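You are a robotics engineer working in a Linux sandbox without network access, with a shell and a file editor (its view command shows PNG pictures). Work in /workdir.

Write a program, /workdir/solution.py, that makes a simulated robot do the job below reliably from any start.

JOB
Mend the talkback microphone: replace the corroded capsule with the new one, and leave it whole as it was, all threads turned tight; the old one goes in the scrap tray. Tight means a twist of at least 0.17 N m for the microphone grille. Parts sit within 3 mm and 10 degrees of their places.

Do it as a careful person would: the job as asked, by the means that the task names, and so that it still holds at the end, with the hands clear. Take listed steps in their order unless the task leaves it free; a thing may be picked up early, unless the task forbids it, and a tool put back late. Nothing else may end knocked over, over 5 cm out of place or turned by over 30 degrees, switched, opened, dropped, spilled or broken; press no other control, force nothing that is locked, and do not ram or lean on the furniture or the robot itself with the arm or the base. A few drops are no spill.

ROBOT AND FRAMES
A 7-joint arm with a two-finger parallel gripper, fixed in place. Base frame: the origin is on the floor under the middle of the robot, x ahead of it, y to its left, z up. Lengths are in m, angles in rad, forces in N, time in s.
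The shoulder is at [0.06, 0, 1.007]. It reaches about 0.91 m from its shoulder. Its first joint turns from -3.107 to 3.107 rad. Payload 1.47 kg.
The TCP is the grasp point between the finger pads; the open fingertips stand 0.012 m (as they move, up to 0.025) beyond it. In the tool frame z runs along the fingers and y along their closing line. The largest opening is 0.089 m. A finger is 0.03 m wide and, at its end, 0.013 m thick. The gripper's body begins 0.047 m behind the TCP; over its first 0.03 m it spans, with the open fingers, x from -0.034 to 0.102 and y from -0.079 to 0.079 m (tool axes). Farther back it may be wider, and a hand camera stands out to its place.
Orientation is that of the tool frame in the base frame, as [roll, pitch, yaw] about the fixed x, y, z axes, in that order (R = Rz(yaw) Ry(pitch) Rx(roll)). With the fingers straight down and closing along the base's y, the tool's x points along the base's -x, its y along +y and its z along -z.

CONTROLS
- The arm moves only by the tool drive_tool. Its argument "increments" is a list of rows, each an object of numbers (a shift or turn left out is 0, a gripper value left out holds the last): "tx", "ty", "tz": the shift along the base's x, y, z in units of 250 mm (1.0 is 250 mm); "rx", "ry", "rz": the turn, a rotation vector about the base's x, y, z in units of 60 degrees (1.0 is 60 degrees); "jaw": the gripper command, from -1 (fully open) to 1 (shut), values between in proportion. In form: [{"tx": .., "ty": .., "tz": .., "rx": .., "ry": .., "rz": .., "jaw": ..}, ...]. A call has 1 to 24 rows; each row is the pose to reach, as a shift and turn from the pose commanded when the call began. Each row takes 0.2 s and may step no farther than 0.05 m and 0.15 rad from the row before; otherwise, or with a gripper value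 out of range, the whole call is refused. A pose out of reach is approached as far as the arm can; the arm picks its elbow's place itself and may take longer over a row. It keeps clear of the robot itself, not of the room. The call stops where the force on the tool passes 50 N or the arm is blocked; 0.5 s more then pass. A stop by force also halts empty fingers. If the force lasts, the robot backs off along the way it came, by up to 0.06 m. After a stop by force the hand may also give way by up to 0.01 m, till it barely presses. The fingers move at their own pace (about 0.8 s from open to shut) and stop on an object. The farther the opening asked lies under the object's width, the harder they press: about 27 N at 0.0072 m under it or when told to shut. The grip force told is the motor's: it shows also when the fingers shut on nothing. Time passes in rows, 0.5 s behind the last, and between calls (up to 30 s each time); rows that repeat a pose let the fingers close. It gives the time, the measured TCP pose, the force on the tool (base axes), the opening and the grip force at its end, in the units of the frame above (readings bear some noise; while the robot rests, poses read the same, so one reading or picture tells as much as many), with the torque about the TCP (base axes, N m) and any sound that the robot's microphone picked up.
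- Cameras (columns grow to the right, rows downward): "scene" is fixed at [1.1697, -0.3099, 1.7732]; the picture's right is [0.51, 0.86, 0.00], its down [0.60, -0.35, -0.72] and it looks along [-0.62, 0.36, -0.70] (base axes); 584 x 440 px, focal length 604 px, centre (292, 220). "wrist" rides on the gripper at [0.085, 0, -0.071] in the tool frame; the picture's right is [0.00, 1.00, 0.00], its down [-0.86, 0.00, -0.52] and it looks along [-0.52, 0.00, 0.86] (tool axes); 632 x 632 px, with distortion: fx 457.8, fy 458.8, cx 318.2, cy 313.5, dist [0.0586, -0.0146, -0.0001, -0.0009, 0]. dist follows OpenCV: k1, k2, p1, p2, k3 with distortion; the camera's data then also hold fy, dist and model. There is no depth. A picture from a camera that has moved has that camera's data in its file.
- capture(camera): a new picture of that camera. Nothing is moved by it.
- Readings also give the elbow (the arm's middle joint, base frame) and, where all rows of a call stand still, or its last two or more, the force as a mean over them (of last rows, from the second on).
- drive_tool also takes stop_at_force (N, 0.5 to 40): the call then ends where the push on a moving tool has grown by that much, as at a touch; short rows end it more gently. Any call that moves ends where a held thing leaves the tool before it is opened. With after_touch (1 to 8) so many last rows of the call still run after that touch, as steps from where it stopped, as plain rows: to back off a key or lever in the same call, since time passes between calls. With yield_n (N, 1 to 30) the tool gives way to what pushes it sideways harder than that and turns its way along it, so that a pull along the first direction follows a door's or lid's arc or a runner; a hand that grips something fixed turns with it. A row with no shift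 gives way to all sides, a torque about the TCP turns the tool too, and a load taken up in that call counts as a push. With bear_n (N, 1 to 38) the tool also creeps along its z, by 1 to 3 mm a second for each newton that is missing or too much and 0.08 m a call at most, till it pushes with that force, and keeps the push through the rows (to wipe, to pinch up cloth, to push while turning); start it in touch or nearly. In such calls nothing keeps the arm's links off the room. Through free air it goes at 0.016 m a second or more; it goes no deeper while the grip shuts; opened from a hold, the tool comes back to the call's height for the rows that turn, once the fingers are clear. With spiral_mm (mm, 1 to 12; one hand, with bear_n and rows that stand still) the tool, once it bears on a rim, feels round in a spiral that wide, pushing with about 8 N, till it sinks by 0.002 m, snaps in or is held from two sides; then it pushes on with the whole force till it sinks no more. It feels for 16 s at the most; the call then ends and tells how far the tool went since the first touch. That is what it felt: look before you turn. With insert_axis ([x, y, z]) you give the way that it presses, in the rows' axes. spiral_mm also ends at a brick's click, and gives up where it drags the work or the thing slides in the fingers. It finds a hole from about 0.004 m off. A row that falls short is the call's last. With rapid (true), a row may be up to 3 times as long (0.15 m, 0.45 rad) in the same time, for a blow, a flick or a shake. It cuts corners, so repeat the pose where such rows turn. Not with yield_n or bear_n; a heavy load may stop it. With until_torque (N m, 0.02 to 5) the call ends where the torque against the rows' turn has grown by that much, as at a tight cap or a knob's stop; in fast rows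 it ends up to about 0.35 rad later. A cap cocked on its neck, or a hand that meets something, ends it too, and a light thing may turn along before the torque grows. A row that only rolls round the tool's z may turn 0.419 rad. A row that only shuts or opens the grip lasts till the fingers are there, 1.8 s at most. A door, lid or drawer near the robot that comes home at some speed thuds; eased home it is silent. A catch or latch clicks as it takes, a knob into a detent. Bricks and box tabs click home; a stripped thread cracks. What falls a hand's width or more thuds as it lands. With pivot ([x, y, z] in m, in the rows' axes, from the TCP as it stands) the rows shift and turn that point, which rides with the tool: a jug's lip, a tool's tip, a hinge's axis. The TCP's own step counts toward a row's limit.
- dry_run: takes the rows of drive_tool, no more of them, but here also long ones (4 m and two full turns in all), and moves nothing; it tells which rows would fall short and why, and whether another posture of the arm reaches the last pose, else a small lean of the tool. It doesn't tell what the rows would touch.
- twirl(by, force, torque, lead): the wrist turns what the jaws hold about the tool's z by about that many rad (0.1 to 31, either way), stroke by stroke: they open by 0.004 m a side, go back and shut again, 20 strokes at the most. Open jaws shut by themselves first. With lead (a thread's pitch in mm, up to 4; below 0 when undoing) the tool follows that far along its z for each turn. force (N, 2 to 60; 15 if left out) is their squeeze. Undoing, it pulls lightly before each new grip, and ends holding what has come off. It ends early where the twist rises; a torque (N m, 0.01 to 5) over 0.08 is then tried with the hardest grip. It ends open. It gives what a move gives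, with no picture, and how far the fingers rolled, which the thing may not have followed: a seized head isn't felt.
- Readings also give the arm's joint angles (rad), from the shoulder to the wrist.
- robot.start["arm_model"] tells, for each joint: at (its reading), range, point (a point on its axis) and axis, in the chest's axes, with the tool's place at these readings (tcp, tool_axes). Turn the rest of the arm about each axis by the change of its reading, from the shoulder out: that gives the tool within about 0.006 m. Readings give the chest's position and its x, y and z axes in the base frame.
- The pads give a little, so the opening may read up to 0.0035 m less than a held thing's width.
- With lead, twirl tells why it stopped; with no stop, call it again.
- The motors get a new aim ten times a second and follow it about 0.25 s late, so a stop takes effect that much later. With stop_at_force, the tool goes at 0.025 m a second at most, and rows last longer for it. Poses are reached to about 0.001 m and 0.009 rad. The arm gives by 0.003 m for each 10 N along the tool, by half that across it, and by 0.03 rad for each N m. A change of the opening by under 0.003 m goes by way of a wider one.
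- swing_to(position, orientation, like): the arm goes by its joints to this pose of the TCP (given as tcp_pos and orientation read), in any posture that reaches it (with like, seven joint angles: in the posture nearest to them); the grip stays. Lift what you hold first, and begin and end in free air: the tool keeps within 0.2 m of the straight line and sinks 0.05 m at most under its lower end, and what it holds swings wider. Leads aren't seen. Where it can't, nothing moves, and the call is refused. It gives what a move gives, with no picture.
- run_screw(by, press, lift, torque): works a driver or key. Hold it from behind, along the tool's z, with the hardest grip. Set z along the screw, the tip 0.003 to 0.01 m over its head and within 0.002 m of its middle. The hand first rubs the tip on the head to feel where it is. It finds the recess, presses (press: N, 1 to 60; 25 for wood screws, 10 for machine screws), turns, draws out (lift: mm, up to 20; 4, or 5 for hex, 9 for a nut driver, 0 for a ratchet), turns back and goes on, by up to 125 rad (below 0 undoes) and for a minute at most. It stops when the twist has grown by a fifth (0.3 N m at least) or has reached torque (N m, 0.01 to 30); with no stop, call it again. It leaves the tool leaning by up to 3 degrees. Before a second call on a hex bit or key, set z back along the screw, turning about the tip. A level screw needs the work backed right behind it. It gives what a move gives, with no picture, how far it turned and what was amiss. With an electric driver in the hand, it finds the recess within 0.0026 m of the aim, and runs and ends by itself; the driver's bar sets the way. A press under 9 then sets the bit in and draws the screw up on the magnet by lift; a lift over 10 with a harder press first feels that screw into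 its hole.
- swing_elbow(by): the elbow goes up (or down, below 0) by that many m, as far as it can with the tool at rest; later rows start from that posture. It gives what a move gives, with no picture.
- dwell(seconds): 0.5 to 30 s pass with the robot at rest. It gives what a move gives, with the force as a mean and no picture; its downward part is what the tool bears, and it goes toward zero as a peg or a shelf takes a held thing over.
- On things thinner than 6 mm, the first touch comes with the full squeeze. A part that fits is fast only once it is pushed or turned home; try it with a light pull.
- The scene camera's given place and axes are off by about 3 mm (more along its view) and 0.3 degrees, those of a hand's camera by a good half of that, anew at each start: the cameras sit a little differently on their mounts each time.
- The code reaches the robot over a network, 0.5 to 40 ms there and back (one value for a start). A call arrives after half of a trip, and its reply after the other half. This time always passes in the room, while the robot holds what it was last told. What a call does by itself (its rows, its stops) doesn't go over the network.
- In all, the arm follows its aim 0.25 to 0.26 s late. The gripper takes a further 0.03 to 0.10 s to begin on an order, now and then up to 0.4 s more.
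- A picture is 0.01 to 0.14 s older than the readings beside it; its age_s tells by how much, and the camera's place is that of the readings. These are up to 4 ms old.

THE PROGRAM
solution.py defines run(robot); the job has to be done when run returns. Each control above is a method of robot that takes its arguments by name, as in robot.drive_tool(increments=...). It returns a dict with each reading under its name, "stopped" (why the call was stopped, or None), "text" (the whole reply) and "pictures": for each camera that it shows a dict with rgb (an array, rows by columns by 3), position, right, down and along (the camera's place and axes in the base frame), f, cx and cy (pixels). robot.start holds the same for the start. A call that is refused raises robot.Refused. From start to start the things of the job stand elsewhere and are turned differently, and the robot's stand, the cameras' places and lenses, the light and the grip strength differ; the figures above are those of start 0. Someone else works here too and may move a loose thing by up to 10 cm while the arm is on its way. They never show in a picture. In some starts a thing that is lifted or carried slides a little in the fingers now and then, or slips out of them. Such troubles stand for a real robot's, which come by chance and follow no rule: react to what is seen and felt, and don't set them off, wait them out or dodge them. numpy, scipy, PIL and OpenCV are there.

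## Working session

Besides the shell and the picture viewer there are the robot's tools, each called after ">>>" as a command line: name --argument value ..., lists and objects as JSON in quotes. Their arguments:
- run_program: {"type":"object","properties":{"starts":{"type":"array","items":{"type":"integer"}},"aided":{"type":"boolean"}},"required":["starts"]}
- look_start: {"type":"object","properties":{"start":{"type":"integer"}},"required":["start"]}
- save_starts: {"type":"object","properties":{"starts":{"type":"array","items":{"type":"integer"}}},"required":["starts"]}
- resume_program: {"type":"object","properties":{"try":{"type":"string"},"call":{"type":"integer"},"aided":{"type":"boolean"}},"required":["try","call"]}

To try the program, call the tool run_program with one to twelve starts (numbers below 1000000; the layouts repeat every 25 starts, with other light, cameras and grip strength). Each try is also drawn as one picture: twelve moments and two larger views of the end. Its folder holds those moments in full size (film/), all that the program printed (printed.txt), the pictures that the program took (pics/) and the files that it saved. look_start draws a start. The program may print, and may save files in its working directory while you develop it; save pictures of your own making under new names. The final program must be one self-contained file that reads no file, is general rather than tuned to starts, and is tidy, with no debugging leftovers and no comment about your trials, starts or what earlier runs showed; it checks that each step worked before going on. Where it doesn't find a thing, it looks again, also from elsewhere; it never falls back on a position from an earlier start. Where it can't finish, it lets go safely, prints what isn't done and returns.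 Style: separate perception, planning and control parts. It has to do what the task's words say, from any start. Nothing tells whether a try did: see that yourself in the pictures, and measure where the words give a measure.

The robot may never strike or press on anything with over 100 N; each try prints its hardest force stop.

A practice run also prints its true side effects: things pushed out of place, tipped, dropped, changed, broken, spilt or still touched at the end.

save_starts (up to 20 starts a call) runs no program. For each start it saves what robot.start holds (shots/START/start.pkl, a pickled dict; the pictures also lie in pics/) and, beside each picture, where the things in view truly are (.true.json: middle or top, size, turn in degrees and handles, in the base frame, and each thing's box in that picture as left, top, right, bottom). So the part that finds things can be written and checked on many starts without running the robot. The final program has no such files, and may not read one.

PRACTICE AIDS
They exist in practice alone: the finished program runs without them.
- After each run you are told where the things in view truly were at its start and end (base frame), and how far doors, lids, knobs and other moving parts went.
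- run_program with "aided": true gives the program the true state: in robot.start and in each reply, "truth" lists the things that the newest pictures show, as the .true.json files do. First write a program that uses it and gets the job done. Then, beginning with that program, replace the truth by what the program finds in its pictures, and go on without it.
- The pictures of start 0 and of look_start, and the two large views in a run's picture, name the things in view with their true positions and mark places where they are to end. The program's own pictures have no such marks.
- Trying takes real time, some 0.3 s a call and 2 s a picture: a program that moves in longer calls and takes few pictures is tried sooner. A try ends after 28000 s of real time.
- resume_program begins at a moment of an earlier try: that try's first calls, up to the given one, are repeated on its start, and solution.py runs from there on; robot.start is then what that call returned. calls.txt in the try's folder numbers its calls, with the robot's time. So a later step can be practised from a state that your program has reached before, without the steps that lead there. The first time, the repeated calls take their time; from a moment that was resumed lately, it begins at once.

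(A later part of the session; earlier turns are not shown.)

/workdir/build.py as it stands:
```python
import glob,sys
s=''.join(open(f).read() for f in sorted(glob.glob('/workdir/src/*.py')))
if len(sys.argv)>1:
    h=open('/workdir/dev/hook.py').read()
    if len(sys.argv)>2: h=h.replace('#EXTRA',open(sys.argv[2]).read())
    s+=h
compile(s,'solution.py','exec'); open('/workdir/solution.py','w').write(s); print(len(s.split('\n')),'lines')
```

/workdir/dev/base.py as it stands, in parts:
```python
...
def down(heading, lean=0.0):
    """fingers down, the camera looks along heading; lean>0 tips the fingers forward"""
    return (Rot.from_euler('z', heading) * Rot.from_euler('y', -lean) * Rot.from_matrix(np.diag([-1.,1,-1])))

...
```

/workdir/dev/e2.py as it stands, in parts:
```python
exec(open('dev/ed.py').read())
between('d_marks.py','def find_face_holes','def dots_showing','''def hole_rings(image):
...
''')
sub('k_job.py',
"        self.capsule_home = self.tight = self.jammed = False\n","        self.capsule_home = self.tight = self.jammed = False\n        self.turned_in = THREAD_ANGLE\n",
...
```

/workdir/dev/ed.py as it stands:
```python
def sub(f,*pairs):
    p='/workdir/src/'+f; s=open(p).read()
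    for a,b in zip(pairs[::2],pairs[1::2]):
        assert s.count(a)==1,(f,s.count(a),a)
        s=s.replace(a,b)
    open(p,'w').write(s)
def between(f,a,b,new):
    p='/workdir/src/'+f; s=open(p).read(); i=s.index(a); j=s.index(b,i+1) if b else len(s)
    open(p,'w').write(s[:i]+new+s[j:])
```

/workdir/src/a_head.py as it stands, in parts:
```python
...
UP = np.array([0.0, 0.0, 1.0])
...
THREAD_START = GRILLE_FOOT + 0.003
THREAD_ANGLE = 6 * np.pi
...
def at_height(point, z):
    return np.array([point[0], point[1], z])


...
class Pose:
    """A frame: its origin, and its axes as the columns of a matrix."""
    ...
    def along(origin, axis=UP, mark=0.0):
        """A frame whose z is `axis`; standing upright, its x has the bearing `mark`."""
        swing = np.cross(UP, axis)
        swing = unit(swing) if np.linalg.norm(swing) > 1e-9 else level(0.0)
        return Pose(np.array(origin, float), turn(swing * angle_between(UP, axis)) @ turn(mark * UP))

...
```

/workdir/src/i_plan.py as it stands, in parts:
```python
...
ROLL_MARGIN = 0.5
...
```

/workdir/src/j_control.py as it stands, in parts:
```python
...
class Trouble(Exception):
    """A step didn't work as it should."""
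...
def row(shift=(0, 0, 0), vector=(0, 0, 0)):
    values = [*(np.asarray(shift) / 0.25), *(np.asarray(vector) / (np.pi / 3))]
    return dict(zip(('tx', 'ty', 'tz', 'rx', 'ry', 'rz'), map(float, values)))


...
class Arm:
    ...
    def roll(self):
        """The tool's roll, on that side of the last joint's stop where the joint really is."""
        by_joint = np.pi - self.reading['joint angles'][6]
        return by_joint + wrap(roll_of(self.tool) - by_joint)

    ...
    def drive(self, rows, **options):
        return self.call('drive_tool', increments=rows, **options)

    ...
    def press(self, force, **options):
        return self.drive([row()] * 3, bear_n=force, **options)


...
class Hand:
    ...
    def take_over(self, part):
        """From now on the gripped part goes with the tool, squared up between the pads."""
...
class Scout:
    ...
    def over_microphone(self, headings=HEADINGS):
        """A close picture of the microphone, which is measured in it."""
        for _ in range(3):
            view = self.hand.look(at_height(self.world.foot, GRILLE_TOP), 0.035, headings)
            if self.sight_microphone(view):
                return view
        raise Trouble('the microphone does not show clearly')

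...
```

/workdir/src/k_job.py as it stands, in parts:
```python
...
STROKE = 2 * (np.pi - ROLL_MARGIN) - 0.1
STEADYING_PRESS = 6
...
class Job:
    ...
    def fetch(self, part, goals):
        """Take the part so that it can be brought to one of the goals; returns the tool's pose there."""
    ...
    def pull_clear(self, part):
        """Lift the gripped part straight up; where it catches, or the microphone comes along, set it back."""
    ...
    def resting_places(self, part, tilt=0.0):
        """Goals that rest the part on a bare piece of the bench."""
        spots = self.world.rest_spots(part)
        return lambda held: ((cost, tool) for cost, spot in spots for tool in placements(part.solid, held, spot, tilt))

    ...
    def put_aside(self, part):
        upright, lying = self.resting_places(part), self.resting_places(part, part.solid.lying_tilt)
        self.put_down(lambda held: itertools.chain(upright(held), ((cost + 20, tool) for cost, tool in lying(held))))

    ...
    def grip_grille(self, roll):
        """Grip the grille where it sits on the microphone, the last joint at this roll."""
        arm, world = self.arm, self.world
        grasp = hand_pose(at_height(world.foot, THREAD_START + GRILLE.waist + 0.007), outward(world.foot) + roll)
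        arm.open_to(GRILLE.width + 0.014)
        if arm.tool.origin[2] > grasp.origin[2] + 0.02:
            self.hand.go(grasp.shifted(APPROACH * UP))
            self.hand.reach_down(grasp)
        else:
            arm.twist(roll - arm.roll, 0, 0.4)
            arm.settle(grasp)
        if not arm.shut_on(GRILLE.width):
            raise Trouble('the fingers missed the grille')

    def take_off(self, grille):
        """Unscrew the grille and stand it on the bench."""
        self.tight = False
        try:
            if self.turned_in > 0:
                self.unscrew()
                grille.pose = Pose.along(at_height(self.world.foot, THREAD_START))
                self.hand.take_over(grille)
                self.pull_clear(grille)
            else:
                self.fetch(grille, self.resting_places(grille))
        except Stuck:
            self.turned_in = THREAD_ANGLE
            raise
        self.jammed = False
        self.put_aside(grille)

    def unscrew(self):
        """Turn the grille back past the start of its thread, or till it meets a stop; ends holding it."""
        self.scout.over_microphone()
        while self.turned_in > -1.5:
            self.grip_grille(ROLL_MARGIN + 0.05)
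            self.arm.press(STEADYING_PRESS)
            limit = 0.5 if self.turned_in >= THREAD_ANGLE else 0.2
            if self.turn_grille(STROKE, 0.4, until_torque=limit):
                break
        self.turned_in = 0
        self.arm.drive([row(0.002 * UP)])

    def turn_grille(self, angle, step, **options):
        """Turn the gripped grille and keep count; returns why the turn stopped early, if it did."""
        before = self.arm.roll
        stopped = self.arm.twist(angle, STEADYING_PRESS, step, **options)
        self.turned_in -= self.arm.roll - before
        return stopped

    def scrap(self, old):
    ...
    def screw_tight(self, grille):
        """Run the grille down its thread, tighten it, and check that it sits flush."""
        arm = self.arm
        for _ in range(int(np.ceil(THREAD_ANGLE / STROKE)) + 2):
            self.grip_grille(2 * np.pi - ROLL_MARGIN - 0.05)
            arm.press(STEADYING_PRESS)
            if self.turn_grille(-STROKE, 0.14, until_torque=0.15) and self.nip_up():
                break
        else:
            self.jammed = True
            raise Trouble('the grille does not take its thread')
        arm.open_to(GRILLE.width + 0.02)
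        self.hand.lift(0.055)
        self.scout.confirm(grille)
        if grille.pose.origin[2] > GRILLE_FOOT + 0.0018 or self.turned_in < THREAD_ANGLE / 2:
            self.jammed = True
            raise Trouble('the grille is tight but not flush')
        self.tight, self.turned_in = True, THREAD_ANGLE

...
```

>>> run_program --starts '[18,14,1,3,5,6]' --aided true

```text
start 18: the program ran to its end; ended at 391 s after 237 calls; force stops 0; side effects: none; picture: runs/027_start18/film.png
truly, at the start (base frame, m): talkback microphone middle [0.641, -0.324, 0.812], turned -132.0 degrees; new capsule middle [0.822, -0.289, 0.786], turned -80.0 degrees; microphone grille middle [0.641, -0.324, 0.884], turned -132.0 degrees; talk scrap top [0.522, -0.437, 0.764], turned -130.0 degrees; scrap tray middle [0.522, -0.437, 0.773], turned -130.0 degrees
truly, at the end (base frame, m): talkback microphone middle [0.642, -0.325, 0.812], turned -132.0 degrees; microphone grille middle [0.642, -0.325, 0.884], turned -49.0 degrees; corroded capsule middle [0.526, -0.433, 0.784], turned -152.0 degrees; talk scrap top [0.523, -0.438, 0.764], turned -130.0 degrees; scrap tray middle [0.523, -0.438, 0.773], turned -130.0 degrees; white capsule block middle [0.822, -0.289, 0.767], turned -100.0 degrees; tester key middle [0.886, -0.511, 0.782], slid to -0.0 (shut 0.0, open 0.002); duster middle [0.745, -0.615, 0.76]; battery tester middle [0.912, -0.502, 0.775], turned -45.0 degrees
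truly, parts that move: tester key slides from 0 (shut) to 2 (open) mm: -0 at the start, -0 to -0 on the way, -0 at the end; spring contact slides from 0 (shut) to 3 (open) mm: -0 at the start, -0 to -0 on the way, -0 at the end; charger switch turns from -12 (shut) to 12 (open) degrees: -12 at the start, -12 to -12 on the way, -12 at the end
surve take_ scrap plug_ put_o screw T 0.27 turned 18.8 sim 391 cpu 29 pics 20

start 14: the program ran to its end; ended at 351 s after 223 calls; force stops 0; side effects: none; picture: runs/027_start14/film.png
truly, at the start (base frame, m): talkback microphone middle [0.659, 0.255, 0.812], turned -82.0 degrees; new capsule middle [0.59, 0.418, 0.786], turned -103.0 degrees; microphone grille middle [0.659, 0.255, 0.884], turned -82.0 degrees; talk scrap top [0.596, 0.068, 0.764], turned -91.0 degrees
truly, at the end (base frame, m): talkback microphone middle [0.659, 0.255, 0.812], turned -82.0 degrees; microphone grille middle [0.659, 0.255, 0.884], turned 35.0 degrees; corroded capsule middle [0.598, 0.071, 0.784], turned -147.0 degrees; talk scrap top [0.596, 0.068, 0.764], turned -91.0 degrees; white capsule block middle [0.59, 0.418, 0.767], turned -123.0 degrees; scrap tray middle [0.596, 0.068, 0.773], turned -91.0 degrees; tester key middle [0.938, 0.315, 0.782], slid to -0.0 (shut 0.0, open 0.002); duster middle [0.912, 0.142, 0.76]; battery tester middle [0.95, 0.34, 0.775], turned 0.0 degrees; charger switch middle [0.928, 0.528, 0.789], turned to -12.0 degrees (shut -12.0, open 12.0)
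truly, parts that move: tester key slides from 0 (shut) to 2 (open) mm: -0 at the start, -0 to -0 on the way, -0 at the end; charger switch turns from -12 (shut) to 12 (open) degrees: -12 at the start, -12 to -12 on the way, -12 at the end; spring contact slides from 0 (shut) to 3 (open) mm: -0 at the start, -0 to -0 on the way, -0 at the end
surve take_ scrap plug_ put_o screw T 0.24 turned 18.7 sim 351 cpu 21 pics 21

start 1: the program ran to its end; ended at 353 s after 233 calls; force stops 0; side effects: none; picture: runs/027_start1/film.png
truly, at the start (base frame, m): talkback microphone middle [0.622, 0.204, 0.812], turned -122.0 degrees; new capsule middle [0.636, 0.364, 0.786], turned -101.0 degrees; microphone grille middle [0.622, 0.204, 0.884], turned -122.0 degrees; talk scrap top [0.613, 0.032, 0.764], turned -93.0 degrees
truly, at the end (base frame, m): talkback microphone middle [0.623, 0.204, 0.812], turned -122.0 degrees; microphone grille middle [0.623, 0.204, 0.884], turned -45.0 degrees; corroded capsule middle [0.614, 0.036, 0.784], turned -162.0 degrees; talk scrap top [0.613, 0.032, 0.764], turned -93.0 degrees; white capsule block middle [0.636, 0.364, 0.767], turned -121.0 degrees; scrap tray middle [0.613, 0.032, 0.773], turned -93.0 degrees; tester key middle [0.938, 0.265, 0.782], slid to -0.0 (shut 0.0, open 0.002); duster middle [0.912, 0.092, 0.76]; battery tester middle [0.95, 0.29, 0.775], turned 0.0 degrees
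truly, parts that move: tester key slides from 0 (shut) to 2 (open) mm: -0 at the start, -0 to -0 on the way, -0 at the end; charger switch turns from -12 (shut) to 12 (open) degrees: -12 at the start, -12 to -12 on the way, -12 at the end
surve take_ scrap plug_ put_o screw T 0.26 turned 18.7 sim 353 cpu 20 pics 21

start 3: the program ran to its end; ended at 363 s after 247 calls; force stops 0; side effects: none; picture: runs/027_start3/film.png
truly, at the start (base frame, m): talkback microphone middle [0.592, 0.208, 0.812], turned -102.0 degrees; new capsule middle [0.582, 0.335, 0.786], turned -73.0 degrees; microphone grille middle [0.592, 0.208, 0.884], turned -102.0 degrees; talk scrap top [0.608, 0.047, 0.764], turned -90.0 degrees; scrap tray middle [0.608, 0.047, 0.773], turned -90.0 degrees
truly, at the end (base frame, m): talkback microphone middle [0.593, 0.209, 0.812], turned -102.0 degrees; microphone grille middle [0.593, 0.209, 0.884], turned -20.0 degrees; corroded capsule middle [0.611, 0.049, 0.784], turned -142.0 degrees; talk scrap top [0.608, 0.047, 0.764], turned -90.0 degrees; white capsule block middle [0.582, 0.335, 0.767], turned -93.0 degrees; scrap tray middle [0.608, 0.047, 0.773], turned -90.0 degrees; tester key middle [0.888, 0.265, 0.782], slid to -0.0 (shut 0.0, open 0.002); duster middle [0.862, 0.092, 0.76]; battery tester middle [0.9, 0.29, 0.775], turned 0.0 degrees; charger switch middle [0.878, 0.478, 0.789], turned to -12.0 degrees (shut -12.0, open 12.0)
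truly, parts that move: tester key slides from 0 (shut) to 2 (open) mm: -0 at the start, -0 to -0 on the way, -0 at the end; charger switch turns from -12 (shut) to 12 (open) degrees: -12 at the start, -12 to -12 on the way, -12 at the end; spring contact slides from 0 (shut) to 3 (open) mm: -0 at the start, -0 to -0 on the way, -0 at the end
surve take_ scrap plug_ put_o screw T 0.26 turned 18.8 sim 364 cpu 19 pics 20

start 5: the program ran to its end; ended at 547 s after 374 calls; force stops 0; side effects: none; picture: runs/027_start5/film.png
truly, at the start (base frame, m): talkback microphone middle [0.567, 0.272, 0.812], turned -88.0 degrees; new capsule middle [0.417, 0.345, 0.786], turned -92.0 degrees; microphone grille middle [0.567, 0.272, 0.884], turned -88.0 degrees; talk scrap top [0.463, 0.126, 0.764], turned -67.0 degrees; white capsule block middle [0.417, 0.345, 0.767], turned -112.0 degrees; scrap tray middle [0.463, 0.126, 0.773], turned -67.0 degrees
truly, at the end (base frame, m): talkback microphone middle [0.566, 0.271, 0.812], turned -86.0 degrees; microphone grille middle [0.566, 0.271, 0.884], turned 40.0 degrees; corroded capsule middle [0.465, 0.131, 0.784], turned -106.0 degrees; talk scrap top [0.464, 0.126, 0.764], turned -67.0 degrees; white capsule block middle [0.417, 0.345, 0.767], turned -112.0 degrees; scrap tray middle [0.464, 0.126, 0.773], turned -67.0 degrees; tester key middle [0.788, 0.315, 0.782], slid to -0.0 (shut 0.0, open 0.002); duster middle [0.762, 0.142, 0.76]; battery tester middle [0.8, 0.34, 0.775], turned 0.0 degrees; charger switch middle [0.778, 0.528, 0.789], turned to -12.0 degrees (shut -12.0, open 12.0)
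truly, parts that move: spring contact slides from 0 (shut) to 3 (open) mm: -0 at the start, -0 to -0 on the way, -0 at the end; tester key slides from 0 (shut) to 2 (open) mm: -0 at the start, -0 to -0 on the way, -0 at the end; charger switch turns from -12 (shut) to 12 (open) degrees: -12 at the start, -12 to -12 on the way, -12 at the end
Trouble: the part slipped out of the fingers
Trouble: the grille does not come free
Trouble: the grille does not come free
Trouble: the grille is not where it was
surve take_ searc take_ take_ take_ scrap plug_ put_o searc put_o screw T 0.27 turned 18.7 sim 547 cpu 37 pics 29

start 6: the program ran to its end; ended at 389 s after 274 calls; force stops 0; side effects: none; picture: runs/027_start6/film.png
truly, at the start (base frame, m): talkback microphone middle [0.554, 0.234, 0.812], turned -92.0 degrees; new capsule middle [0.585, 0.424, 0.786], turned -86.0 degrees; microphone grille middle [0.554, 0.234, 0.884], turned -92.0 degrees; talk scrap top [0.515, 0.093, 0.764], turned -89.0 degrees; scrap tray middle [0.515, 0.093, 0.773], turned -89.0 degrees
truly, at the end (base frame, m): talkback microphone middle [0.554, 0.234, 0.812], turned -92.0 degrees; microphone grille middle [0.554, 0.234, 0.884], turned -36.0 degrees; corroded capsule middle [0.515, 0.096, 0.784], turned -112.0 degrees; talk scrap top [0.516, 0.093, 0.764], turned -89.0 degrees; scrap tray middle [0.516, 0.093, 0.773], turned -89.0 degrees; white capsule block middle [0.585, 0.425, 0.767], turned -106.0 degrees; duster middle [0.812, 0.142, 0.76]; tester key middle [0.838, 0.315, 0.782], slid to -0.0 (shut 0.0, open 0.002); battery tester middle [0.85, 0.34, 0.775], turned 0.0 degrees; charger switch middle [0.828, 0.528, 0.789], turned to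 -12.0 degrees (shut -12.0, open 12.0)
truly, parts that move: tester key slides from 0 (shut) to 2 (open) mm: -0 at the start, -0 to -0 on the way, -0 at the end; charger switch turns from -12 (shut) to 12 (open) degrees: -12 at the start, -12 to -12 on the way, -12 at the end; spring contact slides from 0 (shut) to 3 (open) mm: -0 at the start, -0 to -0 on the way, -0 at the end
surve take_ scrap plug_ put_o screw T 0.25 turned 18.9 sim 389 cpu 22 pics 21
```

```bash
cd /workdir && cat > dev/tr.sh <<'E'
#!/bin/bash
sed 's/drive_tool/dt/; s/stop_at_force/saf/; s/the force on the tool changed.*/force/; s/ \[[-0-9. ]*\]  / /; s/ cal \[.*//; s/ lean -\?0.0[01]//; s/stopped in //' runs/$1/trace.txt | grep -v '^ > sight\|^ > measure_held' | cut -c1-${W:-170}
E
dev/tr.sh 027_start5 | awk '/slipped/{f=1} f||/wrench/' | head -100
```

```text
   wrench [-0.2  0.2 -0.6] -0.015
 !  take_off the part slipped out of the fingers
   94 dt 1  [566.3 271.6 943.8] roll 5.74 F [0.5, 0.5, 0.9] Tz 0.01 w 0.0001   
   95 dt 1  [566.3 271.6 943.8] roll 5.74 F [0.5, 0.2, -1.1] Tz 0.0 w 0.0146   
   96 dt 2 {'saf': 12} [566.7 271.7 949.2] roll 5.74 F [0.3, 0.7, -0.1] Tz 0.0 w 0.0146   
== search grille
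   97 dt 1  [566.5 271.8 949.1] roll 5.74 F [0.5, 0.4, 0.1] Tz 0.01 w 0.0885   
   98 dt 2  [567.2 270.6 949.5] roll 5.79 F [0.5, 0.1, -0.1] Tz 0.01 w 0.0885   
   99 dt 1 {'saf': 8} [566.5 271.8 950.3] roll 5.79 F [0.2, -0.3, 0.7] Tz 0.01 w 0.0885   
   pic 7
 < sight_microphone [566.7 271.5] err [-0.3 -0.5]
 < search at [566. 272. 857.] tilt 0.5 err [-0.3 -0.2  0.4] tilt* 0 dyaw 85
== take_off grille
   104 dt 1  [566.6 271.6 950.5] roll 5.79 F [0.5, 0.1, 0.1] Tz 0.0 w 0.0735   
   107 dt 12  [566.5 272.9 949.4] roll 4.57 F [-0.1, -0.1, 0.7] Tz -0.03 w 0.0735 
   108 dt 2 {'saf': 8} [565.9 271.3 944.8] roll 4.57 F [0.8, 0.0, 0.0] Tz 0.0 w 0.0735   
 > confirm grille
   pic 8
 < sight_microphone [566.7 271.8] err [-0.3 -0.2]
 < confirm at [567. 272. 857.] tilt 0.5 err [-0.2 -0.2  0. ] tilt* 0 dyaw 85
   112 dt 10 {'saf': 6} [567.1 270.5 898.6] roll 4.57 F [0.4, 0.1, -1.0] Tz 0.0 w 0.0735 
   113 dt 1  [567.1 271.8 898.8] roll 4.57 F [-0.4, -0.3, -0.8] Tz 0.02 w 0.0735   
   114 dt 1  [567.  271.8 898.9] roll 4.57 F [-0.4, -0.3, -0.3] Tz -0.03 w 0.0479   
   116 dt 6 {'saf': 8} [569.1 273.8 906.7] roll 4.57 F [0.1, -0.3, 6.9] Tz -0.04 w 0.0479 row 5: force
   117 dt 5 {'saf': 12} [569.1 273.7 906.4] roll 4.57 F [0.4, 0.6, 16.4] Tz -0.03 w 0.0479 
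   119 dt 1  [569.  273.9 906.5] roll 4.57 F [-0.2, 0.3, 0.3] Tz 0.01 w 0.0691   
 !  take_off the grille does not come free
   120 dt 1  [568.9 273.9 906.5] roll 4.57 F [-0.3, -0.2, -0.3] Tz -0.01 w 0.0845   
   122 dt 9 {'saf': 12} [565.1 270.3 935.5] roll 4.57 F [-1.0, 0.4, -0.2] Tz 0.01 w 0.0845 
== take_off grille
   123 dt 2  [566.3 271.4 949.6] roll 4.57 F [0.6, 0.1, 0.3] Tz 0.0 w 0.0845   
   124 dt 1 {'saf': 8} [566.2 272.2 949.4] roll 4.57 F [-0.1, -0.4, -0.5] Tz 0.01 w 0.0845   
   pic 9
 < sight_microphone [566.9 272. ] err [-0.1 -0. ]
   126 dt 1  [566.2 272.2 949.4] roll 4.57 F [-0.8, -0.2, -0.6] Tz 0.0 w 0.0653   
   131 dt 22  [567.9 272.3 948.9] roll 2.09 F [0.8, 0.3, 1.0] Tz -0.02 w 0.0653 
   134 dt 13  [568.  270.9 949.6] roll 0.55 F [0.0, -0.5, 0.2] Tz 0.02 w 0.0653 
   135 dt 2 {'saf': 8} [566.4 272.4 940.7] roll 0.55 F [-0.3, 0.5, -0.2] Tz 0.01 w 0.0653   
   137 dt 9 {'saf': 6} [568.1 271.2 896.7] roll 0.55 F [-0.1, -0.8, -0.7] Tz 0.02 w 0.0653 
   138 dt 1  [567.  272.4 895.3] roll 0.55 F [0.0, 0.2, 0.0] Tz -0.01 w 0.0653   
   140 dt 1  [567.2 272.3 896.2] roll 0.55 F [-0.5, 0.0, -0.3] Tz 0.01 w 0.0496   
   141 dt 3 {'bear_n': 6} [567.2 272.3 896.2] roll 0.55 F [-4.8, -1.8, 7.5] Tz 0.0 w 0.0496   
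   142 dt 13 {'until_torque': 0.5, 'bear_n': 6} [567.3 272.9 893.2] roll 1.01 F [1.1, 0.9, 0.6] Tz -0.02 w 0.0496 row 3: the torque grew by the amount asked; the commande
   143 dt 1  [567.3 272.9 893.2] roll 1.01 F [1.5, 1.3, 0.5] Tz -0.06 w 0.0496   
   144 dt 6 {'saf': 8} [565.4 272.2 893.1] roll 1.02 F [-5.9, -2.3, 0.0] Tz 0.02 w 0.0496 row 4: force
   145 dt 2 {'saf': 12} [566.6 273.5 894.1] roll 1.02 F [-8.9, -3.3, 0.2] Tz 0.0 w 0.0496   
   147 dt 1  [566.1 272.6 894. ] roll 1.01 F [0.2, 0.9, 0.5] Tz 0.03 w 0.069   
 !  take_off the grille does not come free
   148 dt 1  [566.  272.5 893.9] roll 1.01 F [0.6, 0.2, -0.1] Tz -0.01 w 0.0845   
   151 dt 12 {'saf': 12} [569.1 273.3 951.2] roll 1.02 F [-0.3, 0.0, 1.1] Tz 0.03 w 0.0845 
== take_off grille
   152 dt 2  [567.1 271.7 950.9] roll 1.08 F [-0.1, 0.0, 0.1] Tz 0.03 w 0.0845   
   152 dt 1 {'saf': 8} [566.7 272.9 948.6] roll 1.08 F [0.3, 1.0, 0.4] Tz 0.0 w 0.0845   
   pic 10
 < sight_microphone [565.5 270.2] err [ 0.5 -0.8]
   156 dt 1  [566.9 272.8 949. ] roll 1.08 F [-0.1, 0.1, -0.1] Tz -0.02 w 0.0652   
   158 dt 6  [565.9 270.1 949. ] roll 0.55 F [0.4, -0.2, -0.1] Tz -0.01 w 0.0652 
   159 dt 2 {'saf': 8} [564.8 269.8 940.6] roll 0.55 F [0.0, 0.3, 0.4] Tz 0.01 w 0.0652   
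   161 dt 9 {'saf': 6} [565.3 270.5 896.3] roll 0.55 F [1.2, 0.0, -0.1] Tz 0.0 w 0.0652 
   163 dt 1  [565.2 270.6 896.6] roll 0.55 F [-0.6, 0.7, 1.5] Tz -0.03 w 0.0492   
   164 dt 3 {'bear_n': 6} [565.3 270.6 896.6] roll 0.55 F [-4.5, -2.4, 8.7] Tz 0.05 w 0.0492   
   168 dt 13 {'until_torque': 0.5, 'bear_n': 6} [565.6 270.7 896.4] roll 5.73 F [-2.4, 0.3, 5.7] Tz -0.02 w 0.0492 
   169 dt 1  [565.5 270.5 896.3] roll 5.73 F [0.5, -0.3, -0.6] Tz 0.01 w 0.065   
   172 dt 13  [565.  270.1 892.3] roll 0.55 F [0.5, -0.6, -0.4] Tz 0.01 w 0.065 
   173 dt 1  [565.9 271.2 897. ] roll 0.55 F [0.0, 0.0, -0.6] Tz 0.01 w 0.065   
   173 dt 1  [563.9 270.7 896.2] roll 0.55 F [-1.0, 0.6, 0.5] Tz 0.02 w 0.065   
   174 dt 1  [565.8 269.8 895.9] roll 0.55 F [-0.3, 0.1, 0.5] Tz -0.06 w 0.065   
   176 dt 1  [565.4 270.1 896. ] roll 0.55 F [0.1, 0.2, -0.1] Tz 0.0 w 0.0481   
   177 dt 3 {'bear_n': 6} [565.5 270.3 895.9] roll 0.54 F [-3.7, -2.2, 7.7] Tz -0.02 w 0.0481   
   180 dt 13 {'until_torque': 0.2, 'bear_n': 6} [565.2 270.8 896.1] roll 5.72 F [-2.5, 0.5, 5.7] Tz -0.02 w 0.0481 
   182 dt 1  [565.2 270.7 896.2] roll 5.72 F [0.2, 0.3, -1.0] Tz 0.02 w 0.0651   
   185 dt 13  [565.8 270.8 891.9] roll 0.55 F [-0.5, -0.1, -0.7] Tz 0.01 w 0.0651 
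   186 dt 1  [565.3 269.4 895.7] roll 0.56 F [0.3, -0.1, 0.9] Tz 0.02 w 0.0651   
   186 dt 1  [565.5 270.1 895.3] roll 0.55 F [0.5, -0.3, 1.1] Tz 0.02 w 0.0651   
   188 dt 1  [565.3 270.4 895.4] roll 0.55 F [0.4, 0.0, -0.3] Tz -0.01 w 0.0484   
   189 dt 3 {'bear_n': 6} [565.3 270.5 895.4] roll 0.54 F [-3.4, -2.1, 7.3] Tz 0.0 w 0.0484   
   193 dt 13 {'until_torque': 0.2, 'bear_n': 6} [565.3 270.7 895.3] roll 5.73 F [-2.0, -0.1, 6.1] Tz -0.01 w 0.0484 
   194 dt 1  [565.4 270.5 895.3] roll 5.73 F [-1.0, -0.6, -1.0] Tz -0.02 w 0.0654   
   197 dt 13  [566.5 269.8 891.1] roll 0.55 F [0.1, 0.0, -0.2] Tz -0.02 w 0.0654 
   198 dt 1  [564.6 270.3 895.9] roll 0.56 F [0.2, -0.2, -0.3] Tz 0.0 w 0.0654   
   199 dt 1  [564.5 269.2 895.8] roll 0.55 F [-0.1, 0.3, -0.4] Tz -0.07 w 0.0654   
   199 dt 1  [565.6 270.7 896.1] roll 0.55 F [0.6, 0.8, 0.9] Tz 0.0 w 0.0654   
   201 dt 1  [565.5 270.7 896.1] roll 0.55 F [-0.1, -0.3, 0.7] Tz -0.01 w 0.0488   
   202 dt 3 {'bear_n': 6} [565.5 270.7 896.1] roll 0.55 F [-1.7, -1.4, 6.1] Tz -0.01 w 0.0488   
   206 dt 13 {'until_torque': 0.2, 'bear_n': 6} [565.3 271.  895.9] roll 5.73 F [-3.0, -2.1, 6.6] Tz -0.02 w 0.0488 
   206 dt 1  [565.3 270.9 895.9] roll 5.73 F [-1.7, -1.1, 4.2] Tz -0.03 w 0.0488   
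   208 dt 6 {'saf': 8} [565.6 270.3 905.7] roll 5.73 F [-0.6, -0.3, -0.3] Tz 0.0 w 0.0488 
   wrench [ 0.3  0.2 -1. ] 0.015
   213 dt 10 {'saf': 8} [566.  270.9 945.2] roll 5.73 F [-0.4, -0.6, 0.5] Tz 0.0 w 0.0478 
   215 dt 8  [524.2 369.  966.1] roll 4.92 F [0.1, 0.3, -0.9] Tz -0.01 w 0.0478 
   220 dt 22 {'saf': 8} [519.5 371.2 857.7] roll 4.90 F [0.3, 0.4, 0.1] Tz -0.03 w 0.0478 
   222 dt 7 {'saf': 8} [521.9 369.9 823.9] roll 4.91 F [0.7, 0.4, -0.5] Tz 0.0 w 0.0478 
   223 dt 2  [523.7 370.7 815.2] roll 4.91 F [0.5, -0.1, -0.2] Tz -0.02 w 0.0478   
   224 dt 1  [522.6 369.6 813.9] roll 4.91 F [0.5, 0.7, -1.0] Tz 0.0 w 0.0478   
   226 dt 13 {'saf': 3} [521.8 369.  798.9] roll 4.91 F [0.3, 0.8, -0.1] Tz 0.03 w 0.0478 row 9: force
   227 dt 1  [520.9 368.9 798.7] roll 4.91 F [-0.1, -0.2, 0.1] Tz 0.01 w 0.0693   
   230 dt 10 {'saf': 9} [522.3 369.  849.1] roll 4.91 F [-0.4, -0.6, -1.0] Tz 0.01 w 0.0693 
 > confirm grille
   pic 11
 < confirm at [522. 369. 760.] tilt 0.5 err [-0.2 -0.3  0.4] tilt* 0 dyaw -13
```

```bash
cd /workdir && grep -n " 11[2-6]\." runs/027_start5/calls.txt; cat > solution.py <<'E'
import numpy as np
def run(robot):
    def show(tag,r,pic=True):
        tr=robot.capture(camera='wrist')['truth'] if pic else []
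        print(tag,np.round(np.array(r['tcp_pos'])*1000,1),'j7',r['joint angles'][6],'F',r['force'],'Tz',r['wrist_torque'][2],'w',r['gripper_width'],r.get('heard'),(r['stopped'] or '')[:40],[(t['centre'],t.get('yaw')) for t in tr if t['name'] in ('talkback microphone','microphone grille')])
        return r
    r=show('s',robot.start)
    def tw(a,**k):
        n=int(abs(a)/.3)+1
        return robot.drive_tool(increments=[{'rz':a*j/n/1.0472} for j in range(1,n+1)],**k)
    if r['joint angles'][6]>1.5:
        robot.drive_tool(increments=[{'jaw':-.5}]); tw(1.5)
    show('grip',robot.drive_tool(increments=[{'jaw':1}]))
    robot.drive_tool(increments=[{}]*3,bear_n=6)
    show('in',tw(-1.4,bear_n=6,until_torque=.2))
    for k in range(3): show('out',tw(1.0,bear_n=6,until_torque=.2))
    for k in range(2): show('pull',robot.drive_tool(increments=[{'tz':.008*j} for j in range(1,7)],stop_at_force=8))
E
```

```text
78:78 112.6 s drive_tool
79:79 114.3 s drive_tool
80:80 115.7 s drive_tool
```

>>> resume_program --try "019_start14" --call 83 --aided true

```text
start 14: the program ran to its end; ended at 138 s after 18 calls; force stops 0; side effects: talk grille is still touched; picture: runs/028_start14/film.png
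truly, at the start (base frame, m): talkback microphone middle [0.659, 0.255, 0.812], turned -82.0 degrees; new capsule middle [0.59, 0.418, 0.786], turned -103.0 degrees; microphone grille middle [0.659, 0.255, 0.884], turned -82.0 degrees; talk scrap top [0.596, 0.068, 0.764], turned -91.0 degrees
truly, at the end (base frame, m): talkback microphone middle [0.659, 0.254, 0.812], turned -82.0 degrees; new capsule middle [0.59, 0.418, 0.786], turned -103.0 degrees; microphone grille middle [0.658, 0.254, 0.907], turned 79.0 degrees; talk scrap top [0.596, 0.068, 0.764], turned -91.0 degrees; white capsule block middle [0.59, 0.418, 0.767], turned -123.0 degrees; scrap tray middle [0.596, 0.068, 0.773], turned -91.0 degrees; tester key middle [0.938, 0.315, 0.782], slid to -0.0 (shut 0.0, open 0.002); duster middle [0.912, 0.142, 0.76]; battery tester middle [0.95, 0.34, 0.775], turned 0.0 degrees; charger switch middle [0.928, 0.528, 0.789], turned to -12.0 degrees (shut -12.0, open 12.0)
truly, parts that move: tester key slides from 0 (shut) to 2 (open) mm: -0 at the start, -0 to -0 on the way, -0 at the end; charger switch turns from -12 (shut) to 12 (open) degrees: -12 at the start, -12 to -12 on the way, -12 at the end
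s [658.5 253.9 895.7] j7 2.471 F [-2.0, -2.3, 4.9] Tz 0.02 w 0.0493 None  [([0.659, 0.254, 0.812], -82.0), ([0.659, 0.254, 0.887], -13.0)]
grip [658.4 254.5 892.6] j7 1.072 F [-0.3, -0.3, 1.1] Tz 0.0 w 0.0494 None  [([0.659, 0.254, 0.812], -82.0), ([0.659, 0.254, 0.887], -13.0)]
in [658.8 254.6 892.3] j7 2.377 F [-0.4, -0.2, 5.0] Tz 0.02 w 0.0494 None  [([0.659, 0.254, 0.812], -82.0), ([0.659, 0.254, 0.887], -93.0)]
out [658.6 254.6 892.4] j7 1.449 F [-3.4, -0.9, 7.1] Tz -0.03 w 0.0494 None  [([0.659, 0.254, 0.812], -82.0), ([0.659, 0.254, 0.887], -36.0)]
out [658.8 254.3 892.5] j7 0.513 F [-1.8, -0.4, 6.1] Tz -0.03 w 0.0494 None  [([0.659, 0.254, 0.812], -82.0), ([0.659, 0.254, 0.887], 21.0)]
out [658.9 254.2 892.4] j7 -0.428 F [-1.6, 0.1, 5.7] Tz 0.02 w 0.0494 None  [([0.659, 0.254, 0.812], -82.0), ([0.659, 0.254, 0.887], 79.0)]
pull [658.4 254.  899.3] j7 -0.429 F [-0.1, 0.0, -0.3] Tz 0.01 w 0.0494 None  [([0.659, 0.254, 0.812], -82.0), ([0.659, 0.254, 0.894], 79.0)]
pull [658.5 254.1 912.3] j7 -0.431 F [0.0, 0.0, -0.5] Tz 0.0 w 0.0494 None  [([0.659, 0.254, 0.812], -82.0), ([0.658, 0.254, 0.907], 79.0)]
```

```bash
cd /workdir && cat > dev/e3.py <<'E'
exec(open('dev/ed.py').read())
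between('k_job.py','    def take_off','    def turn_grille','''    def take_off(self, grille):
        """Unscrew the grille and stand it on the bench."""
        self.tight = False
        try:
            if self.world.threaded or self.turned_in > 0:
                self.unscrew()
                grille.pose = Pose.along(at_height(self.world.foot, THREAD_START))
                self.hand.take_over(grille)
                self.turned_in = max(self.turned_in, 0)
                self.pull_clear(grille)
            else:
                self.fetch(grille, self.resting_places(grille))
        except Stuck:
            self.turned_in += STROKE
            raise
        self.jammed, self.turned_in = False, 0
        self.put_aside(grille)

    def unscrew(self):
        """Turn the grille back past the start of its thread, or till it binds; ends holding it.

        A grille that only rests on the neck binds when turned back, so a loose one is first turned in a little.
        """
        self.scout.over_microphone()
        limit = 0.6
        if not (self.jammed or self.turned_in >= THREAD_ANGLE):
            self.grip_grille(ROLL_MARGIN + 1.5)
            limit = 0.6 if self.turn_grille(-1.4, 0.14, until_torque=0.15) else 0.2
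        while self.turned_in > -1.5:
            self.grip_grille(ROLL_MARGIN + 0.05)
            if self.turn_grille(STROKE, 0.4, until_torque=limit):
                break
            limit = 0.2
        self.arm.drive([row(0.002 * UP)])

''')
sub('k_job.py',"""            raise Trouble('the fingers missed the grille')
""","""            raise Trouble('the fingers missed the grille')
        arm.press(STEADYING_PRESS)
""","""            self.grip_grille(2 * np.pi - ROLL_MARGIN - 0.05)
            arm.press(STEADYING_PRESS)
""","""            self.grip_grille(2 * np.pi - ROLL_MARGIN - 0.05)
""",'''on the microphone, the last joint at this roll."""''','''on the microphone, the last joint at this roll, and press it down."""''')
E
python3 dev/e3.py; python3 build.py dev
```

```text
2100 lines
```

>>> run_program --starts '[5,7,8,9,11,13,16,17,20,2]' --aided true

```text
start 5: the program ran to its end; ended at 377 s after 260 calls; force stops 0; side effects: none; picture: runs/029_start5/film.png
truly, at the start (base frame, m): talkback microphone middle [0.567, 0.272, 0.812], turned -88.0 degrees; new capsule middle [0.417, 0.345, 0.786], turned -92.0 degrees; microphone grille middle [0.567, 0.272, 0.884], turned -88.0 degrees; talk scrap top [0.463, 0.126, 0.764], turned -67.0 degrees; white capsule block middle [0.417, 0.345, 0.767], turned -112.0 degrees; scrap tray middle [0.463, 0.126, 0.773], turned -67.0 degrees
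truly, at the end (base frame, m): talkback microphone middle [0.567, 0.272, 0.812], turned -88.0 degrees; microphone grille middle [0.567, 0.272, 0.884], turned -27.0 degrees; corroded capsule middle [0.462, 0.128, 0.784], turned -107.0 degrees; talk scrap top [0.464, 0.126, 0.764], turned -67.0 degrees; white capsule block middle [0.417, 0.345, 0.767], turned -112.0 degrees; scrap tray middle [0.464, 0.126, 0.773], turned -67.0 degrees; tester key middle [0.788, 0.315, 0.782], slid to -0.0 (shut 0.0, open 0.002); battery tester middle [0.8, 0.34, 0.775], turned 0.0 degrees; duster middle [0.762, 0.142, 0.76]; charger switch middle [0.778, 0.528, 0.789], turned to -12.0 degrees (shut -12.0, open 12.0)
truly, parts that move: spring contact slides from 0 (shut) to 3 (open) mm: -0 at the start, -0 to -0 on the way, -0 at the end; tester key slides from 0 (shut) to 2 (open) mm: -0 at the start, -0 to -0 on the way, -0 at the end; charger switch turns from -12 (shut) to 12 (open) degrees: -12 at the start, -12 to -12 on the way, -12 at the end
surve take_ scrap plug_ put_o screw T 0.24 turned 18.8 sim 377 cpu 21 pics 21

start 7: the program ran to its end; ended at 382 s after 256 calls; force stops 0; side effects: none; picture: runs/029_start7/film.png
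truly, at the start (base frame, m): talkback microphone middle [0.626, 0.175, 0.812], turned -103.0 degrees; new capsule middle [0.625, 0.313, 0.786], turned -59.0 degrees; microphone grille middle [0.626, 0.175, 0.884], turned -103.0 degrees; talk scrap top [0.556, 0.0, 0.764], turned -98.0 degrees; scrap tray middle [0.556, 0.0, 0.773], turned -98.0 degrees
truly, at the end (base frame, m): talkback microphone middle [0.626, 0.175, 0.812], turned -103.0 degrees; microphone grille middle [0.626, 0.175, 0.884], turned -9.0 degrees; corroded capsule middle [0.557, 0.005, 0.784], turned -153.0 degrees; talk scrap top [0.556, 0.0, 0.764], turned -98.0 degrees; white capsule block middle [0.625, 0.313, 0.767], turned -79.0 degrees; scrap tray middle [0.556, 0.0, 0.773], turned -98.0 degrees; tester key middle [0.888, 0.215, 0.782], slid to -0.0 (shut 0.0, open 0.002); duster middle [0.862, 0.042, 0.76]; battery tester middle [0.9, 0.24, 0.775], turned 0.0 degrees
truly, parts that move: tester key slides from 0 (shut) to 2 (open) mm: -0 at the start, -0 to -0 on the way, -0 at the end; spring contact slides from 0 (shut) to 3 (open) mm: -0 at the start, -0 to -0 on the way, -0 at the end; charger switch turns from -12 (shut) to 12 (open) degrees: -12 at the start, -12 to -12 on the way, -12 at the end
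surve take_ scrap plug_ put_o screw T 0.27 turned 18.8 sim 382 cpu 18 pics 20

start 8: the program ran to its end; ended at 370 s after 240 calls; force stops 0; side effects: none; picture: runs/029_start8/film.png
truly, at the start (base frame, m): talkback microphone middle [0.611, 0.255, 0.812], turned -96.0 degrees; new capsule middle [0.585, 0.425, 0.786], turned -97.0 degrees; microphone grille middle [0.611, 0.255, 0.884], turned -96.0 degrees; talk scrap top [0.596, 0.111, 0.764], turned -87.0 degrees; scrap tray middle [0.596, 0.111, 0.773], turned -87.0 degrees
truly, at the end (base frame, m): talkback microphone middle [0.611, 0.255, 0.812], turned -96.0 degrees; microphone grille middle [0.611, 0.255, 0.884], turned -81.0 degrees; corroded capsule middle [0.599, 0.115, 0.784], turned -105.0 degrees; talk scrap top [0.596, 0.111, 0.764], turned -87.0 degrees; scrap tray middle [0.596, 0.111, 0.773], turned -87.0 degrees; white capsule block middle [0.585, 0.425, 0.767], turned -117.0 degrees; tester key middle [0.938, 0.315, 0.782], slid to -0.0 (shut 0.0, open 0.002); duster middle [0.912, 0.142, 0.76]; battery tester middle [0.95, 0.34, 0.775], turned 0.0 degrees
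truly, parts that move: tester key slides from 0 (shut) to 2 (open) mm: -0 at the start, -0 to -0 on the way, -0 at the end; charger switch turns from -12 (shut) to 12 (open) degrees: -12 at the start, -12 to -12 on the way, -12 at the end
surve take_ scrap plug_ put_o screw T 0.24 turned 18.7 sim 370 cpu 18 pics 21

start 9: the program ran to its end; ended at 379 s after 253 calls; force stops 0; side effects: none; picture: runs/029_start9/film.png
truly, at the start (base frame, m): talkback microphone middle [0.547, 0.263, 0.812], turned -92.0 degrees; new capsule middle [0.489, 0.398, 0.786], turned -69.0 degrees; microphone grille middle [0.547, 0.263, 0.884], turned -92.0 degrees; talk scrap top [0.513, 0.089, 0.764], turned -80.0 degrees; scrap tray middle [0.513, 0.089, 0.773], turned -80.0 degrees
truly, at the end (base frame, m): talkback microphone middle [0.547, 0.263, 0.812], turned -92.0 degrees; microphone grille middle [0.547, 0.263, 0.884], turned -66.0 degrees; corroded capsule middle [0.514, 0.093, 0.784], turned -102.0 degrees; talk scrap top [0.513, 0.089, 0.764], turned -80.0 degrees; white capsule block middle [0.489, 0.398, 0.767], turned -89.0 degrees; scrap tray middle [0.513, 0.089, 0.773], turned -80.0 degrees; tester key middle [0.838, 0.315, 0.782], slid to -0.0 (shut 0.0, open 0.002); duster middle [0.812, 0.142, 0.76]; battery tester middle [0.85, 0.34, 0.775], turned 0.0 degrees
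truly, parts that move: spring contact slides from 0 (shut) to 3 (open) mm: -0 at the start, -0 to -0 on the way, -0 at the end; tester key slides from 0 (shut) to 2 (open) mm: -0 at the start, -0 to -0 on the way, -0 at the end; charger switch turns from -12 (shut) to 12 (open) degrees: -12 at the start, -12 to -12 on the way, -12 at the end
surve take_ scrap plug_ put_o screw T 0.26 turned 18.8 sim 379 cpu 18 pics 21

start 11: the program ran to its end; ended at 360 s after 238 calls; force stops 0; side effects: none; picture: runs/029_start11/film.png
truly, at the start (base frame, m): talkback microphone middle [0.583, 0.154, 0.812], turned -85.0 degrees; new capsule middle [0.618, 0.28, 0.786], turned -62.0 degrees; microphone grille middle [0.583, 0.154, 0.884], turned -85.0 degrees; talk scrap top [0.508, -0.026, 0.764], turned -92.0 degrees
truly, at the end (base frame, m): talkback microphone middle [0.584, 0.154, 0.812], turned -85.0 degrees; microphone grille middle [0.584, 0.154, 0.884], turned 19.0 degrees; corroded capsule middle [0.51, -0.022, 0.784], turned -125.0 degrees; talk scrap top [0.508, -0.026, 0.764], turned -92.0 degrees; white capsule block middle [0.618, 0.28, 0.767], turned -82.0 degrees; scrap tray middle [0.508, -0.026, 0.773], turned -92.0 degrees; duster middle [0.812, 0.042, 0.76]; battery tester middle [0.85, 0.24, 0.775], turned 0.0 degrees
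truly, parts that move: tester key slides from 0 (shut) to 2 (open) mm: -0 at the start, -0 to -0 on the way, -0 at the end; charger switch turns from -12 (shut) to 12 (open) degrees: -12 at the start, -12 to -12 on the way, -12 at the end; spring contact slides from 0 (shut) to 3 (open) mm: -0 at the start, -0 to -0 on the way, -0 at the end
surve take_ scrap plug_ put_o screw T 0.27 turned 18.9 sim 360 cpu 17 pics 20

start 13: the program ran to its end; ended at 132 s after 76 calls; force stops 0; side effects: none; picture: runs/029_start13/film.png
truly, at the start (base frame, m): talkback microphone middle [0.567, 0.257, 0.812], turned -78.0 degrees; new capsule middle [0.589, 0.379, 0.786], turned -66.0 degrees; microphone grille middle [0.567, 0.257, 0.884], turned -78.0 degrees; talk scrap top [0.543, 0.079, 0.764], turned -87.0 degrees; scrap tray middle [0.543, 0.079, 0.773], turned -87.0 degrees
truly, at the end (base frame, m): talkback microphone middle [0.567, 0.257, 0.812], turned -78.0 degrees; new capsule middle [0.589, 0.379, 0.786], turned -66.0 degrees; microphone grille middle [0.505, 0.171, 0.79], turned 116.0 degrees; corroded capsule middle [0.567, 0.257, 0.878], turned -78.0 degrees; talk scrap top [0.543, 0.079, 0.764], turned -87.0 degrees; scrap tray middle [0.543, 0.079, 0.773], turned -87.0 degrees; white capsule block middle [0.589, 0.379, 0.767], turned -86.0 degrees; duster middle [0.862, 0.142, 0.76]
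truly, parts that move: tester key slides from 0 (shut) to 2 (open) mm: -0 at the start, -0 to -0 on the way, -0 at the end; charger switch turns from -12 (shut) to 12 (open) degrees: -12 at the start, -12 to -12 on the way, -12 at the end
Trouble: there is no way to take the corroded capsule
Trouble: there is no way to take the corroded capsule
Trouble: there is no way to take the corroded capsule
Trouble: there is no way to take the corroded capsule
Trouble: there is no way to take the corroded capsule
Trouble: there is no way to take the corroded capsule
Not done: the corroded capsule is not in the scrap tray.
Not done: the new capsule is not fitted.
Not done: the grille is not screwed on tight.
surve take_ scrap scrap scrap scrap scrap scrap T 0.01 turned None sim 132 cpu 13 pics 6

start 16: the program ran to its end; ended at 373 s after 248 calls; force stops 0; side effects: none; picture: runs/029_start16/film.png
truly, at the start (base frame, m): talkback microphone middle [0.644, 0.171, 0.812], turned -79.0 degrees; new capsule middle [0.637, 0.311, 0.786], turned -81.0 degrees; microphone grille middle [0.644, 0.171, 0.884], turned -79.0 degrees; talk scrap top [0.653, 0.015, 0.764], turned -71.0 degrees
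truly, at the end (base frame, m): talkback microphone middle [0.644, 0.172, 0.812], turned -79.0 degrees; microphone grille middle [0.644, 0.172, 0.884], turned -110.0 degrees; corroded capsule middle [0.657, 0.017, 0.784], turned -139.0 degrees; talk scrap top [0.653, 0.015, 0.764], turned -71.0 degrees; white capsule block middle [0.637, 0.311, 0.767], turned -101.0 degrees; scrap tray middle [0.653, 0.015, 0.773], turned -71.0 degrees; duster middle [0.962, 0.042, 0.76]
truly, parts that move: tester key slides from 0 (shut) to 2 (open) mm: -0 at the start, -0 to -0 on the way, -0 at the end; spring contact slides from 0 (shut) to 3 (open) mm: -0 at the start, -0 to -0 on the way, -0 at the end
surve take_ scrap plug_ put_o screw T 0.25 turned 18.7 sim 373 cpu 24 pics 20

start 17: the program ran to its end; ended at 395 s after 271 calls; force stops 0; side effects: none; picture: runs/029_start17/film.png
truly, at the start (base frame, m): talkback microphone middle [0.626, 0.269, 0.812], turned -80.0 degrees; new capsule middle [0.577, 0.397, 0.786], turned -64.0 degrees; microphone grille middle [0.626, 0.269, 0.884], turned -80.0 degrees; talk scrap top [0.575, 0.109, 0.764], turned -82.0 degrees; scrap tray middle [0.575, 0.109, 0.773], turned -82.0 degrees; white capsule block middle [0.577, 0.397, 0.767], turned -84.0 degrees
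truly, at the end (base frame, m): talkback microphone middle [0.627, 0.269, 0.812], turned -80.0 degrees; microphone grille middle [0.627, 0.269, 0.884], turned 27.0 degrees; corroded capsule middle [0.577, 0.112, 0.784], turned -140.0 degrees; talk scrap top [0.576, 0.109, 0.764], turned -82.0 degrees; white capsule block middle [0.577, 0.397, 0.767], turned -84.0 degrees; scrap tray middle [0.576, 0.109, 0.773], turned -82.0 degrees; tester key middle [0.888, 0.315, 0.782], slid to -0.0 (shut 0.0, open 0.002); duster middle [0.862, 0.142, 0.76]; battery tester middle [0.9, 0.34, 0.775], turned 0.0 degrees; charger switch middle [0.878, 0.528, 0.789], turned to -12.0 degrees (shut -12.0, open 12.0)
truly, parts that move: spring contact slides from 0 (shut) to 3 (open) mm: -0 at the start, -0 to -0 on the way, -0 at the end; tester key slides from 0 (shut) to 2 (open) mm: -0 at the start, -0 to -0 on the way, -0 at the end; charger switch turns from -12 (shut) to 12 (open) degrees: -12 at the start, -12 to -12 on the way, -12 at the end
surve take_ scrap plug_ put_o screw T 0.24 turned 18.9 sim 395 cpu 19 pics 20

start 20: the program ran to its end; ended at 387 s after 269 calls; force stops 0; side effects: none; picture: runs/029_start20/film.png
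truly, at the start (base frame, m): talkback microphone middle [0.567, 0.269, 0.812], turned -115.0 degrees; new capsule middle [0.531, 0.411, 0.786], turned -45.0 degrees; microphone grille middle [0.567, 0.269, 0.884], turned -115.0 degrees; talk scrap top [0.535, 0.109, 0.764], turned -82.0 degrees; scrap tray middle [0.535, 0.109, 0.773], turned -82.0 degrees
truly, at the end (base frame, m): talkback microphone middle [0.567, 0.269, 0.812], turned -115.0 degrees; microphone grille middle [0.567, 0.269, 0.884], turned -101.0 degrees; corroded capsule middle [0.537, 0.112, 0.784], turned -114.0 degrees; talk scrap top [0.535, 0.11, 0.764], turned -82.0 degrees; white capsule block middle [0.531, 0.411, 0.767], turned -65.0 degrees; scrap tray middle [0.535, 0.11, 0.773], turned -82.0 degrees; duster middle [0.862, 0.142, 0.76]; battery tester middle [0.9, 0.34, 0.775], turned 0.0 degrees
truly, parts that move: spring contact slides from 0 (shut) to 3 (open) mm: -0 at the start, -0 to -0 on the way, -0 at the end; tester key slides from 0 (shut) to 2 (open) mm: -0 at the start, -0 to -0 on the way, -0 at the end; charger switch turns from -12 (shut) to 12 (open) degrees: -12 at the start, -12 to -12 on the way, -12 at the end
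surve take_ scrap plug_ put_o screw T 0.27 turned 18.7 sim 387 cpu 18 pics 20

start 2: the program ran to its end; ended at 372 s after 263 calls; force stops 0; side effects: none; picture: runs/029_start2/film.png
truly, at the start (base frame, m): talkback microphone middle [0.317, 0.573, 0.812], turned -42.0 degrees; new capsule middle [0.182, 0.634, 0.786], turned -38.0 degrees; microphone grille middle [0.317, 0.573, 0.884], turned -42.0 degrees; talk scrap top [0.382, 0.442, 0.764], turned -56.0 degrees
truly, at the end (base frame, m): talkback microphone middle [0.317, 0.573, 0.812], turned -43.0 degrees; microphone grille middle [0.317, 0.573, 0.884], turned 76.0 degrees; corroded capsule middle [0.382, 0.445, 0.784], turned -92.0 degrees; talk scrap top [0.382, 0.442, 0.764], turned -56.0 degrees; scrap tray middle [0.382, 0.442, 0.773], turned -56.0 degrees; white capsule block middle [0.182, 0.634, 0.767], turned -58.0 degrees; tester key middle [0.476, 0.78, 0.782], slid to -0.0 (shut 0.0, open 0.002); battery tester middle [0.467, 0.806, 0.775], turned 45.0 degrees; duster middle [0.58, 0.639, 0.76]; charger switch middle [0.319, 0.923, 0.789], turned to -12.0 degrees (shut -12.0, open 12.0)
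truly, parts that move: tester key slides from 0 (shut) to 2 (open) mm: -0 at the start, -0 to -0 on the way, -0 at the end; charger switch turns from -12 (shut) to 12 (open) degrees: -12 at the start, -12 to -12 on the way, -12 at the end; spring contact slides from 0 (shut) to 3 (open) mm: -0 at the start, -0 to -0 on the way, -0 at the end
surve take_ scrap plug_ put_o screw T 0.24 turned 18.8 sim 372 cpu 19 pics 21
```

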